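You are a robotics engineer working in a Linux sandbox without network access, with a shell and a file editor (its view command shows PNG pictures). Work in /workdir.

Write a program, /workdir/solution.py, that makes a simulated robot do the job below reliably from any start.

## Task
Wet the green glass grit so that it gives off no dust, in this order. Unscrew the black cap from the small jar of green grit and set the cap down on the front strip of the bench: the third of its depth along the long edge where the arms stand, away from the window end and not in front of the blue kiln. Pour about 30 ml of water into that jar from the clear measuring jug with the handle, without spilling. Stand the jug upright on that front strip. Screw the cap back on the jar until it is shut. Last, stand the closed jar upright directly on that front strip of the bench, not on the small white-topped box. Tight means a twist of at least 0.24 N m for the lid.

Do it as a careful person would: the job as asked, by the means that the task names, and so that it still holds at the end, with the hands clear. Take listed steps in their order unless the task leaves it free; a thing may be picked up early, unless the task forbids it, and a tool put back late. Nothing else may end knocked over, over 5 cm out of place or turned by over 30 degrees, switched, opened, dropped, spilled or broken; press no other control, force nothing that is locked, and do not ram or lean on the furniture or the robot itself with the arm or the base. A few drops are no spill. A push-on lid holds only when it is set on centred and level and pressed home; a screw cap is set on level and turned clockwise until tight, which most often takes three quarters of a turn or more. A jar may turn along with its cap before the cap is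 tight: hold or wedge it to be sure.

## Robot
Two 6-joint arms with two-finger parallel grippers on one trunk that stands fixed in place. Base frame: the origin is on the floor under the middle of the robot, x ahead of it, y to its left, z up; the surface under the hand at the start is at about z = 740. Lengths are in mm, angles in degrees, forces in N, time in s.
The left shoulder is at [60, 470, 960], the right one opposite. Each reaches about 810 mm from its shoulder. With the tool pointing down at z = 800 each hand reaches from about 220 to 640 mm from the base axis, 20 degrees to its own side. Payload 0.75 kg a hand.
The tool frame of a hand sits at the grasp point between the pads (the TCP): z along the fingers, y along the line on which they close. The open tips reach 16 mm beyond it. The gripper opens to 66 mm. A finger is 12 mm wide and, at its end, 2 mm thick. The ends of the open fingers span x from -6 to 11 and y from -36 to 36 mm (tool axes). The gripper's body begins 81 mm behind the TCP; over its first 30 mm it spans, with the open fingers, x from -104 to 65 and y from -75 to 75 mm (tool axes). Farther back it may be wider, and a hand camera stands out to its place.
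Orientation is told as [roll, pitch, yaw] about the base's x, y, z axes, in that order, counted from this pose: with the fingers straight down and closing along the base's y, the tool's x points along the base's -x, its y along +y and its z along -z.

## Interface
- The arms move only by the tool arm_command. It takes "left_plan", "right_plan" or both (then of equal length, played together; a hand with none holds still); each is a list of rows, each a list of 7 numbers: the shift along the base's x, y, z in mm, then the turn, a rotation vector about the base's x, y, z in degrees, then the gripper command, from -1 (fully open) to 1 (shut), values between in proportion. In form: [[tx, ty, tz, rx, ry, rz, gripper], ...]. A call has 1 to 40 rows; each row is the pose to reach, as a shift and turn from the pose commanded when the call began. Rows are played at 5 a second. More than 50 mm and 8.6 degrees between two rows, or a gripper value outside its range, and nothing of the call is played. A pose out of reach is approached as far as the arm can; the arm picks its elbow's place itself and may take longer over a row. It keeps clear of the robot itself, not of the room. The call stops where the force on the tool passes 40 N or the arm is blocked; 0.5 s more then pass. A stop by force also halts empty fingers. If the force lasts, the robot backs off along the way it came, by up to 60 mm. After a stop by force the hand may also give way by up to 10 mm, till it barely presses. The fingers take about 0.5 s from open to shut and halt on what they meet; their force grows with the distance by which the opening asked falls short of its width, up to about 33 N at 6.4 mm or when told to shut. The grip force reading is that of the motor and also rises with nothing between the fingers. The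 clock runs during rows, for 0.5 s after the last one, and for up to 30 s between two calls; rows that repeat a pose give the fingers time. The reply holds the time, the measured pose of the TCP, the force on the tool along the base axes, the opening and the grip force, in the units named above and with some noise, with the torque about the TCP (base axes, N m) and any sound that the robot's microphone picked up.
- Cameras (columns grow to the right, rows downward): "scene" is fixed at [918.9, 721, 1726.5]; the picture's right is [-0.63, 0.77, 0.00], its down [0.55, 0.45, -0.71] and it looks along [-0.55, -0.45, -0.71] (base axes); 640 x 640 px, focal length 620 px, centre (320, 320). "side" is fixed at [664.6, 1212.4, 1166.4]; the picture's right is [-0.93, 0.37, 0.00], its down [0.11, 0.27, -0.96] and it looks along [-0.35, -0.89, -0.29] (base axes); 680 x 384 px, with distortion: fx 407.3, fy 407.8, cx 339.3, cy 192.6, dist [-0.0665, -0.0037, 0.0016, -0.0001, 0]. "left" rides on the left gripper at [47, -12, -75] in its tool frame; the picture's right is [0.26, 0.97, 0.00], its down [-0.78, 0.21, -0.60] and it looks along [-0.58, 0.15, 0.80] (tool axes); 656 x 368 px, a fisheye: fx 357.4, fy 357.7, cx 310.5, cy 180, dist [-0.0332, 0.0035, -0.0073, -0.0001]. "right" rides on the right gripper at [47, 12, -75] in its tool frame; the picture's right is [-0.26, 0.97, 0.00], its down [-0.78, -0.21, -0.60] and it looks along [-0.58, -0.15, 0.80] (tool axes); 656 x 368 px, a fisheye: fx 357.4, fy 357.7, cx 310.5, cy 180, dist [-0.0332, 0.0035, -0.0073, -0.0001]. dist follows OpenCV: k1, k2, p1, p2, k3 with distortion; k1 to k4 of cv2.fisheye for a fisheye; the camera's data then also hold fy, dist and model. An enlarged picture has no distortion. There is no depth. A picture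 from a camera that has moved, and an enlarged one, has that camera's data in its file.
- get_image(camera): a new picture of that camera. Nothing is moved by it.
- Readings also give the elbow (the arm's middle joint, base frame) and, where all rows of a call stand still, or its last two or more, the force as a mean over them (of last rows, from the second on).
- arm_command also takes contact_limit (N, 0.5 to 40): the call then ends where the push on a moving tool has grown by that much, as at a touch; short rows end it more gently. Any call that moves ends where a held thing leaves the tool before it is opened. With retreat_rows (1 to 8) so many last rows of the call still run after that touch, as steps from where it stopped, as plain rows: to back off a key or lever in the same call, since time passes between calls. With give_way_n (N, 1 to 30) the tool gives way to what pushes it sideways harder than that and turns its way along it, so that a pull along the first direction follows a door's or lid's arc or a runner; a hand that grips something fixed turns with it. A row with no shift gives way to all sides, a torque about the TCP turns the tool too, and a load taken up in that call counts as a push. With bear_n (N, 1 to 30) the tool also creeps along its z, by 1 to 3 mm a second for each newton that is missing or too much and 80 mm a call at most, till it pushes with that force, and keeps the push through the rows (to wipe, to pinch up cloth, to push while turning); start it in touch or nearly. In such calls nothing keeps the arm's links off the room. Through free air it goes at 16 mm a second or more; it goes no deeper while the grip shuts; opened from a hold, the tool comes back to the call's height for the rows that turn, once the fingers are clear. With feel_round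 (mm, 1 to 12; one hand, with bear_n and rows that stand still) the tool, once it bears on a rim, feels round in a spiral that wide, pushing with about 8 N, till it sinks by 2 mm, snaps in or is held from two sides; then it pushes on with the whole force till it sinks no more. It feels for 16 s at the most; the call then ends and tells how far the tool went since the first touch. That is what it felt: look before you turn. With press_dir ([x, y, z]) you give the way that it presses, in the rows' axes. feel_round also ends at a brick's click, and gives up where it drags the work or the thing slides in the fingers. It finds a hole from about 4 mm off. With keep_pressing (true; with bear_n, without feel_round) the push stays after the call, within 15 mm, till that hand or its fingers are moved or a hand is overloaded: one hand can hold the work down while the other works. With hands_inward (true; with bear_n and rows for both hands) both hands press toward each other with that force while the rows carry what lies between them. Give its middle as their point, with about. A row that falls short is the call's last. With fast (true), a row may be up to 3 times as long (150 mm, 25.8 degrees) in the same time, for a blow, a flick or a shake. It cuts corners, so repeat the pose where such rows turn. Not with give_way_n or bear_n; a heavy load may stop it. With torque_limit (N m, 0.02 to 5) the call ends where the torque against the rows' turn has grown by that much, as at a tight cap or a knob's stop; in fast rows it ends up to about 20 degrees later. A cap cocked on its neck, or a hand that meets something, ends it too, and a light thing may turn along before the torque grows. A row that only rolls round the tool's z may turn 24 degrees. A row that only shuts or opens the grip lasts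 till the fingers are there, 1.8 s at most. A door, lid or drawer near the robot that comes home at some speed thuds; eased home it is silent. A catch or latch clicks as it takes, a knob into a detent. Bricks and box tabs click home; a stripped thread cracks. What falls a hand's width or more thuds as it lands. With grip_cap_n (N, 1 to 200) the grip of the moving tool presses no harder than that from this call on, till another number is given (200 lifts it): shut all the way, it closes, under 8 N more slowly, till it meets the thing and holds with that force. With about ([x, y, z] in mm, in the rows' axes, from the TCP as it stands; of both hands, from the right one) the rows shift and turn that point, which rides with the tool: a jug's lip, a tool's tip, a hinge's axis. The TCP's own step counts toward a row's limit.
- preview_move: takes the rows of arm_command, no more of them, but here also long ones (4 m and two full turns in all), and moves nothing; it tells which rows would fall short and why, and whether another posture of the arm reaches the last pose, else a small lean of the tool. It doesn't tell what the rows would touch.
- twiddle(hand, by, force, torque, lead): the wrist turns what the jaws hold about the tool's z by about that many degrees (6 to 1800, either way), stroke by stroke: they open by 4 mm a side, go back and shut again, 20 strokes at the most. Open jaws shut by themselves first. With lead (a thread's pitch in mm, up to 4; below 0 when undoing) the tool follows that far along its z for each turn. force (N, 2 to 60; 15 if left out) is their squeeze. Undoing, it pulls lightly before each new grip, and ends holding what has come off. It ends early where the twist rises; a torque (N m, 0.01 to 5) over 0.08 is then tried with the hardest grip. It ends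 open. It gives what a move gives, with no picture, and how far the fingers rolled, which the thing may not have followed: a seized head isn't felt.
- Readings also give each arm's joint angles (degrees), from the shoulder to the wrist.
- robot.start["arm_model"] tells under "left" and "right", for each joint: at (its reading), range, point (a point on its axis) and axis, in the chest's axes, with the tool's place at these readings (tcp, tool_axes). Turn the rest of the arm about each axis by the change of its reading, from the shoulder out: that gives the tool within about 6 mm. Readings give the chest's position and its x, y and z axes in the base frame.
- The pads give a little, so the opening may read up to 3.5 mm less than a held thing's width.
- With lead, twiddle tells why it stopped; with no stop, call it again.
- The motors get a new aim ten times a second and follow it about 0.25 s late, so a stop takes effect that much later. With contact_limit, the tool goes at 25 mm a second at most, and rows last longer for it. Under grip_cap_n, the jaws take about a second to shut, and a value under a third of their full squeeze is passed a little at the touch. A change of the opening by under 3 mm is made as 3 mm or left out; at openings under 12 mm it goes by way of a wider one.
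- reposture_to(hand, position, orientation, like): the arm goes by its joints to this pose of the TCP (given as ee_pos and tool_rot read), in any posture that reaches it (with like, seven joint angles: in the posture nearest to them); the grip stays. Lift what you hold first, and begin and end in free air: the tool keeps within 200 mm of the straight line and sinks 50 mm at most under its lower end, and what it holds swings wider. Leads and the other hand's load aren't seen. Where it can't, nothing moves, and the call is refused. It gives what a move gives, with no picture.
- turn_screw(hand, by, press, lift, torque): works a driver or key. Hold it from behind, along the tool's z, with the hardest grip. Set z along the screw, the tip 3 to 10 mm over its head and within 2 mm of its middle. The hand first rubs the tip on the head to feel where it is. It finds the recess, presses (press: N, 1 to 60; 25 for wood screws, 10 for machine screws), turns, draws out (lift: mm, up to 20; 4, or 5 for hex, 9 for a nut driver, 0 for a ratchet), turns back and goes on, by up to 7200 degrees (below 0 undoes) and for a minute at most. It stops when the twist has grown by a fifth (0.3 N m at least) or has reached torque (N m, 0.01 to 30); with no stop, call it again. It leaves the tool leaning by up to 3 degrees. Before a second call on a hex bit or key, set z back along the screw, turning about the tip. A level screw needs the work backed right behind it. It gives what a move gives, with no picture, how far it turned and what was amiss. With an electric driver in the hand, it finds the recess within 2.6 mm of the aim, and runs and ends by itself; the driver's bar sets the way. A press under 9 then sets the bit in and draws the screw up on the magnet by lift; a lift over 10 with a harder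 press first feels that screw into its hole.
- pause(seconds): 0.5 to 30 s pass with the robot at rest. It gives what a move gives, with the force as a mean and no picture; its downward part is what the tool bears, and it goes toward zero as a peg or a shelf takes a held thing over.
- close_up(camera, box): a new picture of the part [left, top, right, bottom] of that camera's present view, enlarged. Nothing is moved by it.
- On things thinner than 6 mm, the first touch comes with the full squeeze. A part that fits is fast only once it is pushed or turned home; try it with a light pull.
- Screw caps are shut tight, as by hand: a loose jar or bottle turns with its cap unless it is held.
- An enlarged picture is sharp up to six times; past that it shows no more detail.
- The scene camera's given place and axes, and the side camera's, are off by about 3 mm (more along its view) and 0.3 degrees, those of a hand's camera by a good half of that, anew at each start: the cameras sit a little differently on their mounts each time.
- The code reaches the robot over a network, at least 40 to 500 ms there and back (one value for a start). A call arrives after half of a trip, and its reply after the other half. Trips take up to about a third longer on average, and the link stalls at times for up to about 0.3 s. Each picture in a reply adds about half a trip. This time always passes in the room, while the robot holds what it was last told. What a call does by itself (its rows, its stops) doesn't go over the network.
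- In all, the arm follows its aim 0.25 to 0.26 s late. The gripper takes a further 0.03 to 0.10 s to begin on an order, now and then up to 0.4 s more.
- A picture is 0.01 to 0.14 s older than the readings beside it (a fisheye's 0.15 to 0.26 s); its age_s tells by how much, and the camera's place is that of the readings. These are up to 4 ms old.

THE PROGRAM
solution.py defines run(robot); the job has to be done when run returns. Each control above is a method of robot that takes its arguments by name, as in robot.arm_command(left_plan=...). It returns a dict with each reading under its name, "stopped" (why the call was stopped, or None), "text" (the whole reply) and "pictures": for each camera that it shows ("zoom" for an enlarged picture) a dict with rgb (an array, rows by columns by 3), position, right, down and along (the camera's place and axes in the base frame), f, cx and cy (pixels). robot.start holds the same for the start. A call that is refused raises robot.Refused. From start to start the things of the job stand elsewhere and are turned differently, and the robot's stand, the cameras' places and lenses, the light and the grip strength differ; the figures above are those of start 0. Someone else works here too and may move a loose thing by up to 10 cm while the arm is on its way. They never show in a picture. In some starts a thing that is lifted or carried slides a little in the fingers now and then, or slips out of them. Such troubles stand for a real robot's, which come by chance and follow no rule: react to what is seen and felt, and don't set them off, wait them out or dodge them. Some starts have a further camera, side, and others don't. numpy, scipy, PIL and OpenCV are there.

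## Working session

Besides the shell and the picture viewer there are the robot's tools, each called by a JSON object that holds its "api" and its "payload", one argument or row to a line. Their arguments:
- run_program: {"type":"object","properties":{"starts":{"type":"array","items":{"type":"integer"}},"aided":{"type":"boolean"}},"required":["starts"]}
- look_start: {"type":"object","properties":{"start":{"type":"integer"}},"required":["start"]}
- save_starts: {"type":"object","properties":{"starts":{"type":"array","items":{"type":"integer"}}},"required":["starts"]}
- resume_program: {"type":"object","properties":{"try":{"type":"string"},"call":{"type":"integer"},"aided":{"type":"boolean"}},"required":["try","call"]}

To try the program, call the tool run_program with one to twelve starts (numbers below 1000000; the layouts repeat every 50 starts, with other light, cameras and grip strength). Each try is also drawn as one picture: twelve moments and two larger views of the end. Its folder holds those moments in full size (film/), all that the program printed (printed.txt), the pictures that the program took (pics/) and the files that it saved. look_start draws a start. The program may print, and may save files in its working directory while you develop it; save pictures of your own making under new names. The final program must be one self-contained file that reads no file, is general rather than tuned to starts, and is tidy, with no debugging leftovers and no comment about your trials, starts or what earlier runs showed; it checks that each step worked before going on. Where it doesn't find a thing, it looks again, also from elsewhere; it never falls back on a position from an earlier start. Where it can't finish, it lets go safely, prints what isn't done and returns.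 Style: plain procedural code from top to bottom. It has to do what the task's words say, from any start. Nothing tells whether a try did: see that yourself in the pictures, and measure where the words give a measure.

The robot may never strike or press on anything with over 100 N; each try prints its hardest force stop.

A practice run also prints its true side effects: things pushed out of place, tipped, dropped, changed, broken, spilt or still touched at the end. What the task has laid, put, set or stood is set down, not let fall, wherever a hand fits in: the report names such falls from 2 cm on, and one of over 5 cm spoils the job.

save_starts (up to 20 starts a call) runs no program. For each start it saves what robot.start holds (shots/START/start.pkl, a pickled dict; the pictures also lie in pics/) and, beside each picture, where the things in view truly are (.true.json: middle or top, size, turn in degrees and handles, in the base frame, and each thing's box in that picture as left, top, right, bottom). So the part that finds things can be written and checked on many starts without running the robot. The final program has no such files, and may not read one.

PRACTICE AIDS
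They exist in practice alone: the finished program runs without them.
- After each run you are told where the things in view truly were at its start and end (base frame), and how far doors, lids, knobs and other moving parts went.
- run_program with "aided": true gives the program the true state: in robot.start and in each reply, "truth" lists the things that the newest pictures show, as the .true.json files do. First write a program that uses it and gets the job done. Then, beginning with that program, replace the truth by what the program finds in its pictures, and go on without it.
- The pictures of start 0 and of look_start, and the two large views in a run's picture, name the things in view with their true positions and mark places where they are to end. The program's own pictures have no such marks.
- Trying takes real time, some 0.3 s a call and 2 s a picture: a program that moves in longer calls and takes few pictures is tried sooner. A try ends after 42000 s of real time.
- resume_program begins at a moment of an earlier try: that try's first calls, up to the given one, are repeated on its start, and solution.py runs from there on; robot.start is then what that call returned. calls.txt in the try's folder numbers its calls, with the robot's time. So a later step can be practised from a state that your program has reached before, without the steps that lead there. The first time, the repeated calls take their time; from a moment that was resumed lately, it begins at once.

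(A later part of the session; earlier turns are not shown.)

View /workdir/view/a.png

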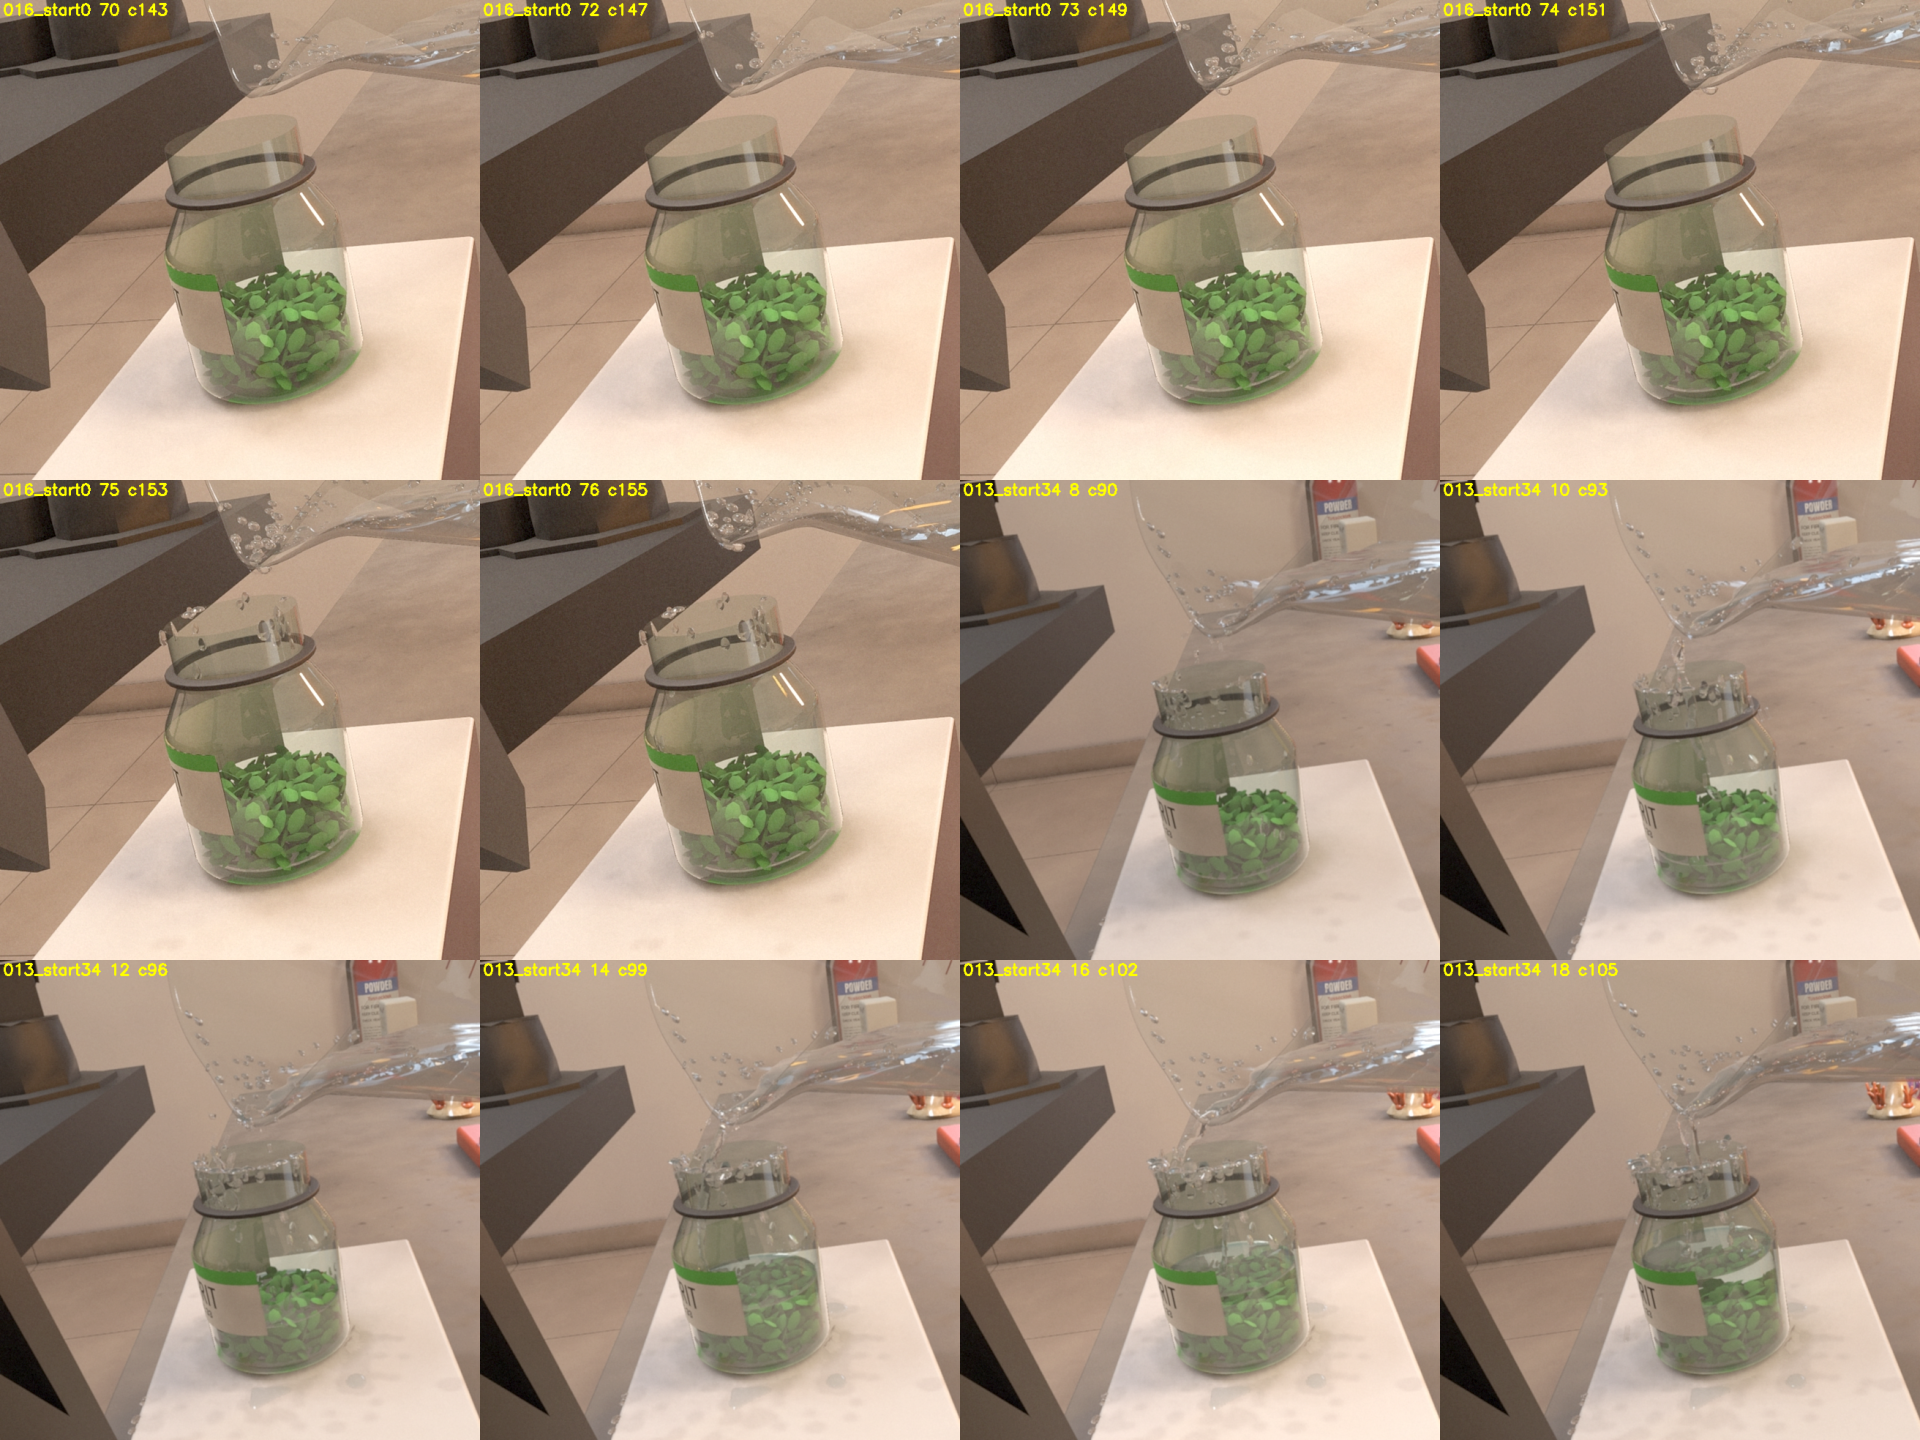

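```bash
cd /workdir && ls -la && wc -l arm.py see.py job.py devt.py
```

```text
total 336
drwxr-xr-x  8 agent agent  4096 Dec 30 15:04 .
drwxr-xr-x 22 root  root   4096 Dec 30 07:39 ..
drwxr-xr-x  2 agent agent  4096 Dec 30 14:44 __pycache__
-rw-r--r--  1 agent agent  2725 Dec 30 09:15 ana1.py
-rw-r--r--  1 agent agent   916 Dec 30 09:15 ana2.py
-rw-r--r--  1 agent agent  2528 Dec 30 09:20 ana3.py
-rw-r--r--  1 agent agent 12831 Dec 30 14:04 arm.py
-rw-r--r--  1 agent agent 95442 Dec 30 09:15 cal.pkl
-rw-r--r--  1 agent agent 14400 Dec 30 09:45 core.py
-rw-r--r--  1 agent agent  3493 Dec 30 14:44 devt.py
-rw-r--r--  1 agent agent   896 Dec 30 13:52 dv.py
-rw-r--r--  1 agent agent 23341 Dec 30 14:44 job.py
-rw-r--r--  1 agent agent  7740 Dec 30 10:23 job0.py
-rw-r--r--  1 agent agent   607 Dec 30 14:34 lg.py
-rw-r--r--  1 agent agent  6217 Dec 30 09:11 lib.py
-rw-r--r--  1 agent agent  5067 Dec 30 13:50 old_fitting.py
drwxr-xr-x  2 agent agent  4096 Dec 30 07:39 pics
drwxr-xr-x 35 agent agent  4096 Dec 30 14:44 runs
-rw-r--r--  1 agent agent 13872 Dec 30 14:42 see.py
-rw-r--r--  1 agent agent   597 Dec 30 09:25 sheet.py
drwxr-xr-x 42 agent agent  4096 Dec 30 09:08 shots
-rw-r--r--  1 agent agent   168 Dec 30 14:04 solution.py
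drwxr-xr-x  3 agent agent  4096 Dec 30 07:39 start0
-rw-r--r--  1 agent agent   853 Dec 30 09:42 t1.py
-rw-r--r--  1 agent agent  1646 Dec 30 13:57 t10.py
-rw-r--r--  1 agent agent   562 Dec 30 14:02 t11.py
-rw-r--r--  1 agent agent  1104 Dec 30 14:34 t12.py
-rw-r--r--  1 agent agent   567 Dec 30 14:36 t13.py
-rw-r--r--  1 agent agent   945 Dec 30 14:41 t14.py
-rw-r--r--  1 agent agent  1853 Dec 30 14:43 t15.py
-rw-r--r--  1 agent agent  1085 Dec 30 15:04 t16.py
-rw-r--r--  1 agent agent   764 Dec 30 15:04 t17.py
-rw-r--r--  1 agent agent   998 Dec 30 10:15 t2.py
-rw-r--r--  1 agent agent   321 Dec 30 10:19 t3.py
-rw-r--r--  1 agent agent   538 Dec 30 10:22 t4.py
-rw-r--r--  1 agent agent  1277 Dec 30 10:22 t5.py
-rw-r--r--  1 agent agent  1679 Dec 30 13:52 t6.py
-rw-r--r--  1 agent agent   478 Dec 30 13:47 t7.py
-rw-r--r--  1 agent agent  1603 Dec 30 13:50 t8.py
-rw-r--r--  1 agent agent  1133 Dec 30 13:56 t9.py
drwxr-xr-x  2 agent agent  4096 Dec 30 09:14 view
-rw-r--r--  1 agent agent  1692 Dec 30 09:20 vis.py
  332 arm.py
  281 see.py
  577 job.py
   65 devt.py
 1255 total
```

```bash
cd /workdir && cat arm.py
```

```text
import time

import cv2
import numpy as np
from scipy.optimize import least_squares
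from scipy.spatial.transform import Rotation

UP = np.array([0., 0., 1.])
DOWNWARD = np.diag([-1., 1., -1.])
LEVEL = np.eye(3)
JOINTS = [0, 1, 3, 4, 5, 6]
SLACK = np.array([.08, .9, .2, .1, .06, .12])
SHOULDER = {'left': np.array([60., 470., 0.]), 'right': np.array([60., -470., 0.])}
BENCH = 740.
BOX_TOP = BENCH + 66
CAP_SEAT = 64.5
S = {}


class Stuck(Exception):
    """The job cannot go on."""


class Missed(Stuck):
    """A step did not work and is worth another try."""


def turn(vector):
    return cv2.Rodrigues(np.radians(np.array(vector, float)))[0]


def rotvec(matrix):
    return Rotation.from_matrix(matrix).as_rotvec(degrees=True)


def norm(v):
    return float(np.linalg.norm(v))


def wrap(degrees):
    return (degrees + 180) % 360 - 180


def heading(degrees):
    a = np.radians(degrees)
    return np.stack([np.cos(a), np.sin(a), 0 * a], -1)


def bearing(v):
    return float(np.degrees(np.arctan2(v[1], v[0])))


def course_to(hand, point):
    return bearing(point - SHOULDER[hand])


def at_height(point, z):
    return np.array([point[0], point[1], z], float)


def aim(course, dip, roll=0.):
    """Tool axes whose fingers point along a compass course, dipped below level and rolled."""
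    return turn([0, 0, course]) @ turn([0, dip - 90, 0]) @ DOWNWARD @ turn([0, 0, roll])


def forward(hand, q, errors=None):
    """Tool pose at joint angles q; errors are six joint offsets, a tool shift and a base shift."""
    model = S['model'][hand]
    angles = q - model['at'] + (0 if errors is None else errors[:6])
    R, t = np.eye(3), np.zeros(3)
    for axis, angle, point in zip(model['axis'], angles, model['point']):
        step = turn(axis * angle)
        t, R = t + R @ (point - step @ point), R @ step
    P, R = R @ model['tcp'] + t, R @ model['tool']
    return (P, R) if errors is None else (P + R @ errors[6:9] + errors[9:], R)


def joints(hand):
    return np.array(S['now'][hand + '_joint angles'])[JOINTS]


def opening(hand):
    return S['now'][hand + '_opening']


def read_pose(hand):
    now = S['now']
    return (np.array(now[hand + '_ee_pos']),
            Rotation.from_euler('xyz', now[hand + '_tool_rot'], degrees=True).as_matrix() @ DOWNWARD)


def pose(hand):
    """The read tool pose with the calibration applied."""
    q = joints(hand)
    (P, R), (P0, R0), (P1, R1) = read_pose(hand), forward(hand, q), forward(hand, q, S['errors'][hand])
    return P + P1 - P0, R1 @ R0.T @ R


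def inverse(hand, P, R, seed=None):
    """Joint angles nearest to the seed that give this pose, and how far they miss it."""
    low, high = S['model'][hand]['range'].T + np.outer([1, -1], [5, 1.5, 5, 5, 3, 5])
    seed = np.clip(joints(hand) if seed is None else seed, low + .1, high - .1)

    def miss(q):
        p, r = forward(hand, q, S['errors'][hand])
        return np.r_[p - P, 4 * rotvec(r @ R.T)]
    fit = least_squares(miss, seed, bounds=(low, high), xtol=1e-5, max_nfev=40)
    return fit.x, norm(fit.fun)


def call(control, **arguments):
    reply = getattr(S['robot'], control)(**arguments)
    if 'left_ee_pos' in reply:
        S['now'] = reply
    S['moved'] |= {hand for hand in SHOULDER if hand + '_plan' in arguments or arguments.get('hand') == hand}
    return reply


def check_hold(hand):
    what, width = S['holds'][hand]
    if what and opening(hand) < width / 3:
        S['holds'][hand] = None, 0.
        raise Missed('the %s slipped out of the %s hand' % (what, hand))


def follow(hand, path, relax=True, **options):
    """Moves through the joint angles of the path, taking up each joint's friction as it reverses."""
    q, slack = joints(hand), S['slack'][hand]
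    sag = S['aim'][hand] - q - slack
    stations = [(S['aim'][hand], slack)]
    for before, after in zip([q] + list(path), path):
        slack = np.clip(slack + 8 * (after - before), -SLACK, SLACK)
        last, goal = stations[-1][0], after + sag + slack
        (P0, R0), (P1, R1) = forward(hand, last), forward(hand, goal)
        n = int(max(norm(P1 - P0) / 46, norm(rotvec(R1 @ R0.T)) / 8.2)) + 1
        stations += [(last + (goal - last) * k / n, slack) for k in range(1, n + 1)]
    stations = stations[1:] + [stations[-1], (path[-1] + sag, 0 * slack)] * relax
    while stations:
        (P0, R0), rows, played = forward(hand, S['aim'][hand]), [], [S['aim'][hand]]
        while stations and len(rows) < 40 and (not rows or norm(rows[-1][3:6]) < 165):
            S['aim'][hand], S['slack'][hand] = stations.pop(0)
            P, R = forward(hand, S['aim'][hand])
            rows.append([*map(float, P - P0), *map(float, rotvec(R @ R0.T)), S['grip'][hand]])
            played.append(S['aim'][hand])
        reply = call('arm_command', **{hand + '_plan': rows}, **options)
        if 'measured one' in reply['text']:
            S['aim'][hand], S['slack'][hand] = joints(hand), np.zeros(6)
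        elif reply['stopped']:
            way = np.concatenate([np.linspace(a, b, 9) for a, b in zip(played, played[1:])])
            P, R = read_pose(hand)
            S['aim'][hand] = min(way, key=lambda q: norm(forward(hand, q)[0] - P) + norm(rotvec(forward(hand, q)[1] @ R.T)))
            S['slack'][hand] = np.zeros(6)
        elif 'out of reach' in reply['text']:
            S['aim'][hand] = joints(hand) + sag + S['slack'][hand]
        check_hold(hand)
        if reply['stopped']:
            break
    return reply['stopped']


def eased(n):
    """Fractions of a move that starts and ends gently and takes n rows at full speed."""
    speed = np.ones(n) if n < 3 else np.r_[.3, .7, np.ones(n - 2), .7, .3]
    return np.cumsum(speed) / speed.sum()


def through(hand, poses):
    """Joint path through the poses, or None where the arm cannot take them."""
    path = [joints(hand)]
    for P, R in poses:
        q, miss = inverse(hand, P, R, path[-1])
        if miss > 6:
            return None
        path.append(q)
    return path[1:]


def move(hand, P, R, step=30., swing=6., within=None, **options):
    """Moves the tool along a straight line; with within, corrects until it is that near."""
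    for _ in range(4):
        P0, R0 = forward(hand, joints(hand), S['errors'][hand])
        P1 = P + P0 - pose(hand)[0]
        twist = rotvec(R @ R0.T)
        n = int(max(norm(P1 - P0) / step, norm(twist) / swing)) + 1
        path = through(hand, [(P0 + (P1 - P0) * s, turn(twist * s) @ R0) for s in eased(n)])
        if path is None:
            raise Stuck('the %s arm cannot reach %s' % (hand, np.round(P)))
        stopped = follow(hand, path, **options)
        if stopped or within is None or norm((pose(hand)[0] - P) * [1, 1, .5]) < within:
            break
    return stopped


def shift(hand, by, **options):
    P, R = pose(hand)
    return move(hand, P + by, R, **options)


def travel(hand, q, step=40., swing=7.5):
    """Moves all joints evenly to q."""
    q0 = joints(hand)
    poses = [forward(hand, q0 + (q - q0) * s) for s in np.linspace(0, 1, 11)]
    pace = max(max(norm(a[0] - b[0]) / step, norm(rotvec(a[1] @ b[1].T)) / swing) for a, b in zip(poses, poses[1:]))
    return follow(hand, [q0 + (q - q0) * s for s in eased(int(10 * pace) + 1)])


def reposture(hand, q):
    """Goes to q by the joints, also where the wrist has to bend the other way."""
    P, R = forward(hand, q)
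    orientation = Rotation.from_matrix(R @ DOWNWARD).as_euler('xyz', degrees=True)
    try:
        reply = call('reposture_to', hand=hand, position=P.tolist(), orientation=orientation.tolist(),
                     like=np.insert(q, 2, 0).tolist())
    except S['robot'].Refused:
        return travel(hand, q)
    S['aim'][hand] = joints(hand) if reply['stopped'] else q
    S['slack'][hand] = np.clip(S['aim'][hand] - joints(hand), -SLACK, SLACK)
    check_hold(hand)
    return reply['stopped']


def roll(hand, angle, rise=0., step=8., **options):
    """Turns the last joint alone (clockwise from above is positive), rising as a thread would."""
    q, (P, R) = joints(hand), forward(hand, joints(hand), S['errors'][hand])
    change = inverse(hand, P + rise * UP, R)[0] - q + np.eye(6)[5] * angle
    n = int(abs(angle) / step) + 1
    return follow(hand, [q + change * k / n for k in range(1, n + 1)], **options)


def fingers(hand, width, rows=3):
    S['grip'][hand] = float(np.clip(1 - width / 33, -1, 1))
    call('arm_command', **{hand + '_plan': [[0, 0, 0, 0, 0, 0, S['grip'][hand]]] * rows})
    return opening(hand)


def begin(robot):
    start = robot.start
    S.clear()
    S.update(robot=robot, now=start, view=dict(start['pictures']), model={}, mount={}, errors={}, sights={},
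             grip={}, aim={}, slack={}, gape={}, holds={}, moved=set(), shut=True)
    chest = np.array(start['chest position'])
    for hand, model in start['arm_model'].items():
        axis = np.array(model['axis'])[JOINTS]
        S['model'][hand] = dict(axis=axis / np.linalg.norm(axis, axis=1)[:, None], at=np.array(model['at'])[JOINTS],
                                point=np.array(model['point'])[JOINTS] + chest, tcp=model['tcp'] + chest,
                                range=np.array(model['range'])[JOINTS],
                                tool=Rotation.from_matrix(np.array(model['tool_axes']).T).as_matrix())
        picture, (P, R) = start['pictures'][hand], read_pose(hand)
        S['mount'][hand] = (R.T @ (picture['position'] - P), camera_axes(picture) @ R)
        S['errors'][hand], S['sights'][hand], S['grip'][hand] = np.zeros(12), [], -1.
        S['aim'][hand], S['slack'][hand] = inverse(hand, P, DOWNWARD)[0], np.zeros(6)
        S['gape'][hand], S['holds'][hand] = 66, (None, 0.)


def camera_axes(picture):
    return np.array([picture['right'], picture['down'], picture['along']])


def project(picture, points):
    d = (points - picture['position']) @ camera_axes(picture).T
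    x, y, z = d[..., 0], d[..., 1], d[..., 2]
    if picture.get('model') == 'fisheye':
        r, k = np.hypot(x, y) + 1e-9, picture['dist']
        t = np.minimum(np.arctan2(r, z), 1.4)
        scale = t * (1 + k[0] * t ** 2 + k[1] * t ** 4 + k[2] * t ** 6 + k[3] * t ** 8) / r
    else:
        scale = 1 / np.maximum(z, 1.)
    return np.stack([picture['cx'] + picture['f'] * x * scale,
                     picture['cy'] + picture.get('fy', picture['f']) * y * scale], -1)


def sample(image, uv):
    flat = uv.reshape(-1, 2).astype(np.float32) - .5
    grid = np.resize(flat, (len(flat) // 1024 + 1, 1024, 2))
    values = cv2.remap(image, grid, None, cv2.INTER_LINEAR, borderMode=cv2.BORDER_REPLICATE)
    return values.reshape((-1,) + image.shape[2:])[:len(flat)].reshape(uv.shape[:-1] + image.shape[2:])


def inside(picture, uv, margin=3):
    return ((uv > margin) & (uv < np.array(picture['rgb'].shape[1::-1]) - margin)).all(-1)


def shifted(picture, by, R, about):
    return dict(picture, position=about + by + R @ (picture['position'] - about),
                **{axis: R @ picture[axis] for axis in ('right', 'down', 'along')})


def corrected(camera, picture):
    if camera not in S['model']:
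        return picture
    (P0, R0), (P1, R1) = read_pose(camera), pose(camera)
    return shifted(picture, P1 - P0, R1 @ R0.T, P0)


def settle(camera):
    """A picture is older than its readings, so a hand that has just moved has to stand for a moment."""
    if camera in S['moved']:
        time.sleep(.4)
        S['moved'].clear()


def look(camera):
    settle(camera)
    S['view'][camera] = corrected(camera, call('get_image', camera=camera)['pictures'][camera])
    return S['view'][camera]


def zoom(camera, point, radius):
    """An enlarged picture of what lies within the radius of the point."""
    settle(camera)
    view = S['view'][camera]
    if camera in S['model']:
        (P, R), (place, axes) = pose(camera), S['mount'][camera]
        view = dict(view, position=P + R @ place, **dict(zip(('right', 'down', 'along'), axes @ R.T)))
    size = np.array(view['rgb'].shape[1::-1])
    half = radius * view['f'] / norm(point - view['position'])
    middle = np.clip(project(view, point), 10, size - 10)
    box = np.r_[np.maximum(middle - half, 0), np.minimum(middle + half, size)]
    return corrected(camera, call('close_up', camera=camera, box=box.tolist())['pictures']['zoom'])


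def centre(hand, point, goal, within=.5):
    """Brings a point of the tool frame over the goal, by the waist and the wrist's pitch alone."""
    for _ in range(6):
        q, (P, R) = joints(hand), pose(hand)
        miss = (goal - P - R @ point)[:2]
        if norm(miss) < within:
            break
        steps = np.eye(6)[[0, 4]]
        places = [p + r @ point for p, r in (forward(hand, q + step) for step in (0, *steps))]
        follow(hand, [q + np.linalg.solve((places[1:] - places[0])[:, :2].T, miss) @ steps])
    return norm(miss)
```

```bash
cd /workdir && cat see.py
```

```text
from arm import *

WALL = np.arange(2, 28, .2)


def edge_field(picture, blur):
    """For each pixel, how clearly an edge runs through it, as a vector at twice the edge's angle."""
    key = ('field', blur)
    if key not in picture:
        grey = cv2.GaussianBlur(np.log(picture['rgb'].astype(np.float32) + 15), (0, 0), .9)
        gx, gy = cv2.Sobel(grey, -1, 1, 0), cv2.Sobel(grey, -1, 0, 1)
        xx, yy, xy = (gx * gx).sum(2), (gy * gy).sum(2), (gx * gy).sum(2)
        total = xx + yy + 5 * np.median(xx + yy) + 1e-6
        picture[key] = cv2.GaussianBlur(np.dstack([(yy - xx) / total, -2 * xy / total]), (0, 0), blur)
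    return picture[key]


def support(picture, points, tangents, slop):
    """How well the picture shows an edge along the tangent at each point, give or take slop millimetres."""
    distance = norm(points.reshape(-1, 3).mean(0) - picture['position'])
    blur = float(np.clip(round(slop * picture['f'] / distance), 1, 6))
    uv = project(picture, points)
    t = project(picture, points + .3 * tangents) - uv
    u, v, field = t[..., 0], t[..., 1], sample(edge_field(picture, blur), uv)
    return (field[..., 0] * (u * u - v * v) + field[..., 1] * 2 * u * v) / (u * u + v * v + 1e-12) * inside(picture, uv)


def arc(radius, z, first=0., last=355., n=72):
    a = np.linspace(first, last, n)
    return np.c_[radius * heading(a) + z * UP, heading(a + 90)]


def line(start, end, n):
    start, end = np.array(start, float), np.array(end, float)
    return np.c_[np.linspace(start, end, n), np.tile((end - start) / norm(end - start), (n, 1))]


def visible_half(eye, radius):
    """The bearings between which an upright cylinder's wall faces the eye."""
    half = np.degrees(np.arccos(min(radius / max(norm(eye[:2]), 1e-3), 1)))
    return bearing(eye) - half, bearing(eye) + half


def cap_outline(eye):
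    first, last = visible_half(eye, 22)
    return np.r_[arc(21.9, 12.5, last, first + 360, 50), arc(21.9, 12.3, first, last, 14), arc(22.1, .3, first, last, 30)]


def skirt_outline(eye):
    """What the hand at the jar sees of a cap just over it."""
    first, last = visible_half(eye, 22)
    sides = [line(22.1 * heading(a) + UP, 22.1 * heading(a) + 11 * UP, 10) for a in (first, last)]
    return np.concatenate([arc(22.1, .3, first, last, 50)] + sides)


def collar_outline(eye):
    first, last = visible_half(eye, 22)
    return np.r_[arc(22, 60, first, last, 30), arc(22, 61, last, first + 360, 30), arc(19, 61.2, first, last, 20),
                 arc(19, 60, last + 20, first + 340, 20)]


def near_collar_outline(eye):
    first, last = visible_half(eye, 22)
    return np.r_[arc(22, 60, first - 10, last + 10, 50), arc(19, 61.2, first, last, 30)]


def jar_body_outline(eye):
    sides = [line(26 * heading(a) + 6 * UP, 26 * heading(a) + 44 * UP, 8) for a in visible_half(eye, 26)]
    return np.concatenate(sides + [arc(25, .5, *visible_half(eye, 26), 14)])


def open_jar_outline(eye):
    return np.r_[collar_outline(eye), jar_body_outline(eye)]


def shut_jar_outline(eye):
    return np.r_[cap_outline(eye - CAP_SEAT * UP) + np.r_[CAP_SEAT * UP, 0, 0, 0], collar_outline(eye)[:30],
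                 jar_body_outline(eye)]


def curve(points):
    tangents = np.gradient(points, axis=0)
    return np.c_[points, tangents / np.linalg.norm(tangents, axis=1)[:, None]]


def jug_wall(z):
    return 50.3 + z * 9.7 / 145


def jug_body_outline(eye):
    """The jug's rim, sides and foot, as they look however it is turned."""
    sides = []
    for k in (0, 1):
        foot, top = (jug_wall(z) * heading(visible_half(eye, 50.3 + 9.7 / 145 * eye[2])[k]) + z * UP for z in (8, 130))
        sides.append(line(foot, top, 16))
    return np.concatenate([arc(59.3, 144.3, n=60), arc(49.8, 1, *visible_half(eye, 50), 14)] + sides)


def jug_outline(eye):
    """The jug in its own frame: z up from the foot, x toward the handle."""
    phi = np.r_[np.arange(-180, -40, 7.), np.arange(-40, 40, 3.), np.arange(40, 180, 7.)]
    rim = curve((59.3 + 11.7 * np.exp(-(phi / 16.5) ** 2))[:, None] * heading(180 + phi) + 144.3 * UP)
    marks = [arc(jug_wall(z), z, -110, -104, 3) for z in (120.5, 107.3, 94, 80, 65.7, 50.7)]
    spine = np.r_[line([95, 0, 34], [95, 0, 116], 16), line([66, 0, 131.5], [84, 0, 131.5], 4)]
    across = np.cross(spine[:, 3:], spine[:, :3] - eye) * [5.5, 11, 5.5]
    across = np.c_[across / np.linalg.norm(across, axis=1)[:, None] * [5.5, 11, 5.5], 0 * across]
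    return np.concatenate([rim, jug_body_outline(eye)[60:], spine + across, spine - across] + marks)


def fit(pictures, outline, P, R, spread):
    """Pose near (P, R) at which the outline best matches the pictures' edges, and the match from 0 to 1."""
    random, spread = np.random.default_rng(0), np.array(spread, float)
    mean, cov = np.zeros(6), np.diag(spread ** 2)
    for slop in (spread[:3].max() / 2.5, 0):
        shapes = [outline((picture['position'] - P - mean[:3]) @ turn(mean[3:]) @ R) for picture in pictures]
        for count in (600, 300, 200, 200, 150, 150, 150, 150):
            x = random.multivariate_normal(mean, cov, count) * (spread > 0)
            axes = (Rotation.from_rotvec(x[:, 3:], degrees=True).as_matrix() @ R).transpose(0, 2, 1)
            score = np.mean([support(picture, shape[:, :3] @ axes + P + x[:, None, :3], shape[:, 3:] @ axes, slop).mean(1)
                             for picture, shape in zip(pictures, shapes)], 0)
            score -= (np.maximum(abs(x) / (spread + 1e-9) - 2.5, 0) ** 2).sum(1)
            best = x[np.argsort(-score)[:16]]
            cov = .75 * (best - mean).T @ (best - mean) / 16 + .15 * cov
            mean = best.mean(0)
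        cov = 6 * cov + np.diag((spread * .03) ** 2)
    return P + mean[:3], turn(mean[3:]) @ R, float(score.max())


def scan(picture, outline, around, reach, step):
    """The likeliest places of an upright thing on a level grid around a point."""
    ticks = np.arange(-reach, reach + 1, step)
    grid = around + np.stack(np.meshgrid(ticks, ticks, [0.]), -1)[:, :, 0]
    score = np.zeros(grid.shape[:2])
    for i in range(0, len(ticks), 12):
        for j in range(0, len(ticks), 12):
            tile = grid[i:i + 12, j:j + 12]
            shape = outline(picture['position'] - tile.mean((0, 1)))
            score[i:i + 12, j:j + 12] = support(picture, tile[:, :, None] + shape[:, :3], shape[:, 3:], step / 2).mean(-1)
    peaks = score == cv2.dilate(score, np.ones((7, 7)))
    return grid[peaks][np.argsort(-score[peaks])[:4]]


def locate(picture, outline, around, reach):
    """Place, axes and match of an upright thing near a point."""
    found = []
    if outline is jug_outline:
        for P in scan(picture, jug_body_outline, around, reach, 4.):
            P = fit([picture], jug_body_outline, P, LEVEL, [3, 3, 3, 0, 0, 0])[0]
            turns = [turn(yaw * UP) for yaw in range(0, 360, 4)]
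            R = max(turns, key=lambda R: match_at(picture, outline, P, R, 1.5))
            found.append(fit([picture], outline, P, R, [2, 2, 2, 0, 0, 2]))
    else:
        found = [fit([picture], outline, P, LEVEL, [2, 2, 1.5, 0, 0, 0]) for P in scan(picture, outline, around, reach, 2.5)]
    return max(found, key=lambda f: f[2])


def match_at(picture, outline, P, R, slop=0.):
    shape = outline((picture['position'] - P) @ R)
    return float(support(picture, shape[:, :3] @ R.T + P, shape[:, 3:] @ R.T, slop).mean())


def box_outline(box):
    """Points along the edges of the box's white top, and the outward direction at each."""
    t = np.linspace(-.92, .92, 24)
    points = [[55 * s, 85 * a, 0] for s in (1, -1) for a in t] + [[55 * a, 85 * s, 0] for s in (1, -1) for a in t]
    outward = np.repeat([[1., 0, 0], [-1, 0, 0], [0, 1, 0], [0, -1, 0]], len(t), 0)
    R = turn([0, 0, box[2]])
    return np.array(points) @ R.T + at_height(box, BOX_TOP), outward @ R.T


def box_top_outline(eye):
    points, outward = box_outline(np.zeros(3))
    return np.c_[points, np.cross(UP, outward)]


def find_box(picture):
    """Middle and turn of the white top that has something green on it, or None."""
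    grid = np.stack(np.meshgrid(np.arange(120, 680, 2.), np.arange(-480, 320, 2.), [BOX_TOP]), -1)[:, :, 0]
    white = np.log(sample(picture['rgb'].min(2).astype(np.float32), project(picture, grid)) + 20)
    r, g, b = np.moveaxis(sample(picture['rgb'].astype(np.float32), project(picture, grid + 15 * UP)) + 10, 2, 0)
    green = cv2.dilate(cv2.blur(np.clip(4 * (g / np.maximum(r, b) - 1.08), 0, 1), (15, 15)), np.ones((25, 25)))
    weight = (.4 + np.minimum(2 * green, .6)) * inside(picture, project(picture, grid))
    found = []
    for yaw in range(-90, 90, 5):
        points, outward = box_outline([0, 0, yaw])
        kernel = np.zeros((121, 121), np.float32)
        for side in (-1, 1):
            u, v = np.round((points + 5 * side * outward)[:, :2] / 2 + 60).astype(int).T
            kernel[v, u] = -side / len(points)
        score = cv2.filter2D(white, -1, kernel) * weight
        found.append((score.max(), yaw, *grid.reshape(-1, 3)[score.argmax(), :2]))
    score, yaw, x, y = max(found)
    if score < .3:
        return None
    P, R, _ = fit([picture], box_top_outline, np.array([x, y, 0]), turn(yaw * UP), [1.5, 1.5, 0, 0, 0, 1.5])
    return np.array([P[0], P[1], bearing(R[:, 0])])


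def fit_box(picture, camera, x, prior):
    """Refines x until camera(x) shows the box's top where the picture does; None if too little of it is seen."""
    points, outward = box_outline(S['box'])
    white = picture['rgb'].min(2).astype(np.float32)
    for reach in (14, 7, 3, 2):
        view = camera(x)
        uv = project(view, points)
        along = project(view, points + np.cross(UP, outward)) - uv
        n = along[:, ::-1] * [1, -1] / (np.linalg.norm(along, axis=1)[:, None] + 1e-9)
        n *= np.sign(((project(view, points + outward) - uv) * n).sum(1))[:, None]
        s = np.arange(-reach, reach + .01, .25)
        far, near, past, beyond = (sample(white, uv[:, None] + n[:, None] * (s + d)[:, None]) for d in (-3, -.8, .8, 2.5))
        level = np.percentile(sample(white, project(view, points - 6 * outward)), 80)
        drop = (near - past) * (far > .72 * level) * (beyond < .93 * far)
        edge = uv + n * s[drop.argmax(1)][:, None]
        good = (drop.max(1) > .06 * level) & inside(picture, edge)

        def miss(x):
            return ((project(camera(x), points) - edge) * n).sum(1)[good]
        x = least_squares(lambda x: np.r_[miss(x), prior * x], x, loss='cauchy', f_scale=reach / 4).x
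    good[good] = abs(miss(x)) < .8
    print('   box', np.round(x, 1), good.reshape(4, -1).sum(1))  # dev
    return x if good.reshape(4, -1).sum(1).min() >= 7 and good.sum() >= 50 else None


def sight_box(hand):
    """Measures the hand's true pose from the box in its picture and refits the arm's calibration."""
    picture, tcp = look(hand), pose(hand)[0]
    spread = 4 if S['sights'][hand] else 12
    points, outward = box_outline(S['box'])
    soft = cv2.GaussianBlur(picture['rgb'].min(2).astype(np.float32), (0, 0), 2)
    offsets = np.arange(-spread, spread + .1, .75) * picture['f'] / 57.3
    shifts = np.stack(np.meshgrid(offsets, offsets), -1).reshape(-1, 1, 2)
    best, seen = -np.inf, None
    for angle in np.arange(-spread, spread + .1, 2.):
        view = shifted(picture, 0, turn(angle * picture['along']), picture['position'])
        score = np.minimum(sample(soft, project(view, points - 5 * outward) + shifts)
                           - sample(soft, project(view, points + 5 * outward) + shifts), 80).mean(1)
        if score.max() > best:
            best, seen = score.max(), project(view, points) + shifts[score.argmax()]

    def camera(x):
        return shifted(picture, x[:3], turn(x[3:]), tcp)
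    prior = np.repeat([.02, .03], 3)
    x = least_squares(lambda x: np.r_[(project(camera(x), points) - seen).ravel() * .05, 3 * prior * x], np.zeros(6)).x
    x = fit_box(picture, camera, x, prior)
    if x is None or norm(x[:3]) > (14 if S['sights'][hand] else 50):
        return False
    P, R = forward(hand, joints(hand), S['errors'][hand])
    S['sights'][hand] = S['sights'][hand][-5:] + [(joints(hand), P + x[:3], turn(x[3:]) @ R)]

    def miss(errors):
        terms = []
        for q, P, R in S['sights'][hand]:
            p, r = forward(hand, q, errors)
            terms.append(np.r_[(p - P) / 2, rotvec(r @ R.T) / .4])
        return np.concatenate(terms[:-1] + [4 * terms[-1], errors / [.7, .7, .7, 3, 2, 5, 4, 4, 4, 10, 10, 4]])
    S['errors'][hand] = least_squares(miss, S['errors'][hand]).x
    return True


def across(picture, point, change):
    """The part of a point's shift that the picture can tell, which is that across the line of sight."""
    sight = point - picture['position']
    return change - sight * (change @ sight) / (sight @ sight)


def greenness(picture, foot):
    """How green the jar's near wall looks, unrolled into rows at the heights WALL."""
    points = foot + 23.5 * heading(bearing(picture['position'] - foot) + np.arange(-50, 50, .5)) + WALL[:, None, None] * UP
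    colour = np.log(cv2.GaussianBlur(picture['rgb'].astype(np.float32), (0, 0), 1.2) + 8)
    return sample(colour, project(picture, points)) @ np.float32([-1, 2, -1])


def water_line(before, now, least):
    """The height up to which the grit has paled, as it does under water, since the level was at its least."""
    green = before - np.percentile(before, 10)
    paled = np.clip((before - now) / np.maximum(green, .15), -.02, .22) - .11
    votes = np.cumsum(np.clip(green, 0, .4) * paled * (WALL > least)[:, None], 0)
    slopes = [np.round(np.linspace(-k, k, votes.shape[1])).astype(int) for k in range(-20, 21, 4)]
    rows = np.arange(len(WALL))[:, None]
    score = np.max([np.take_along_axis(votes, np.clip(rows + s, 0, len(WALL) - 1), 0).sum(1) for s in slopes], 0)
    return max(WALL[score.argmax()], least)
```

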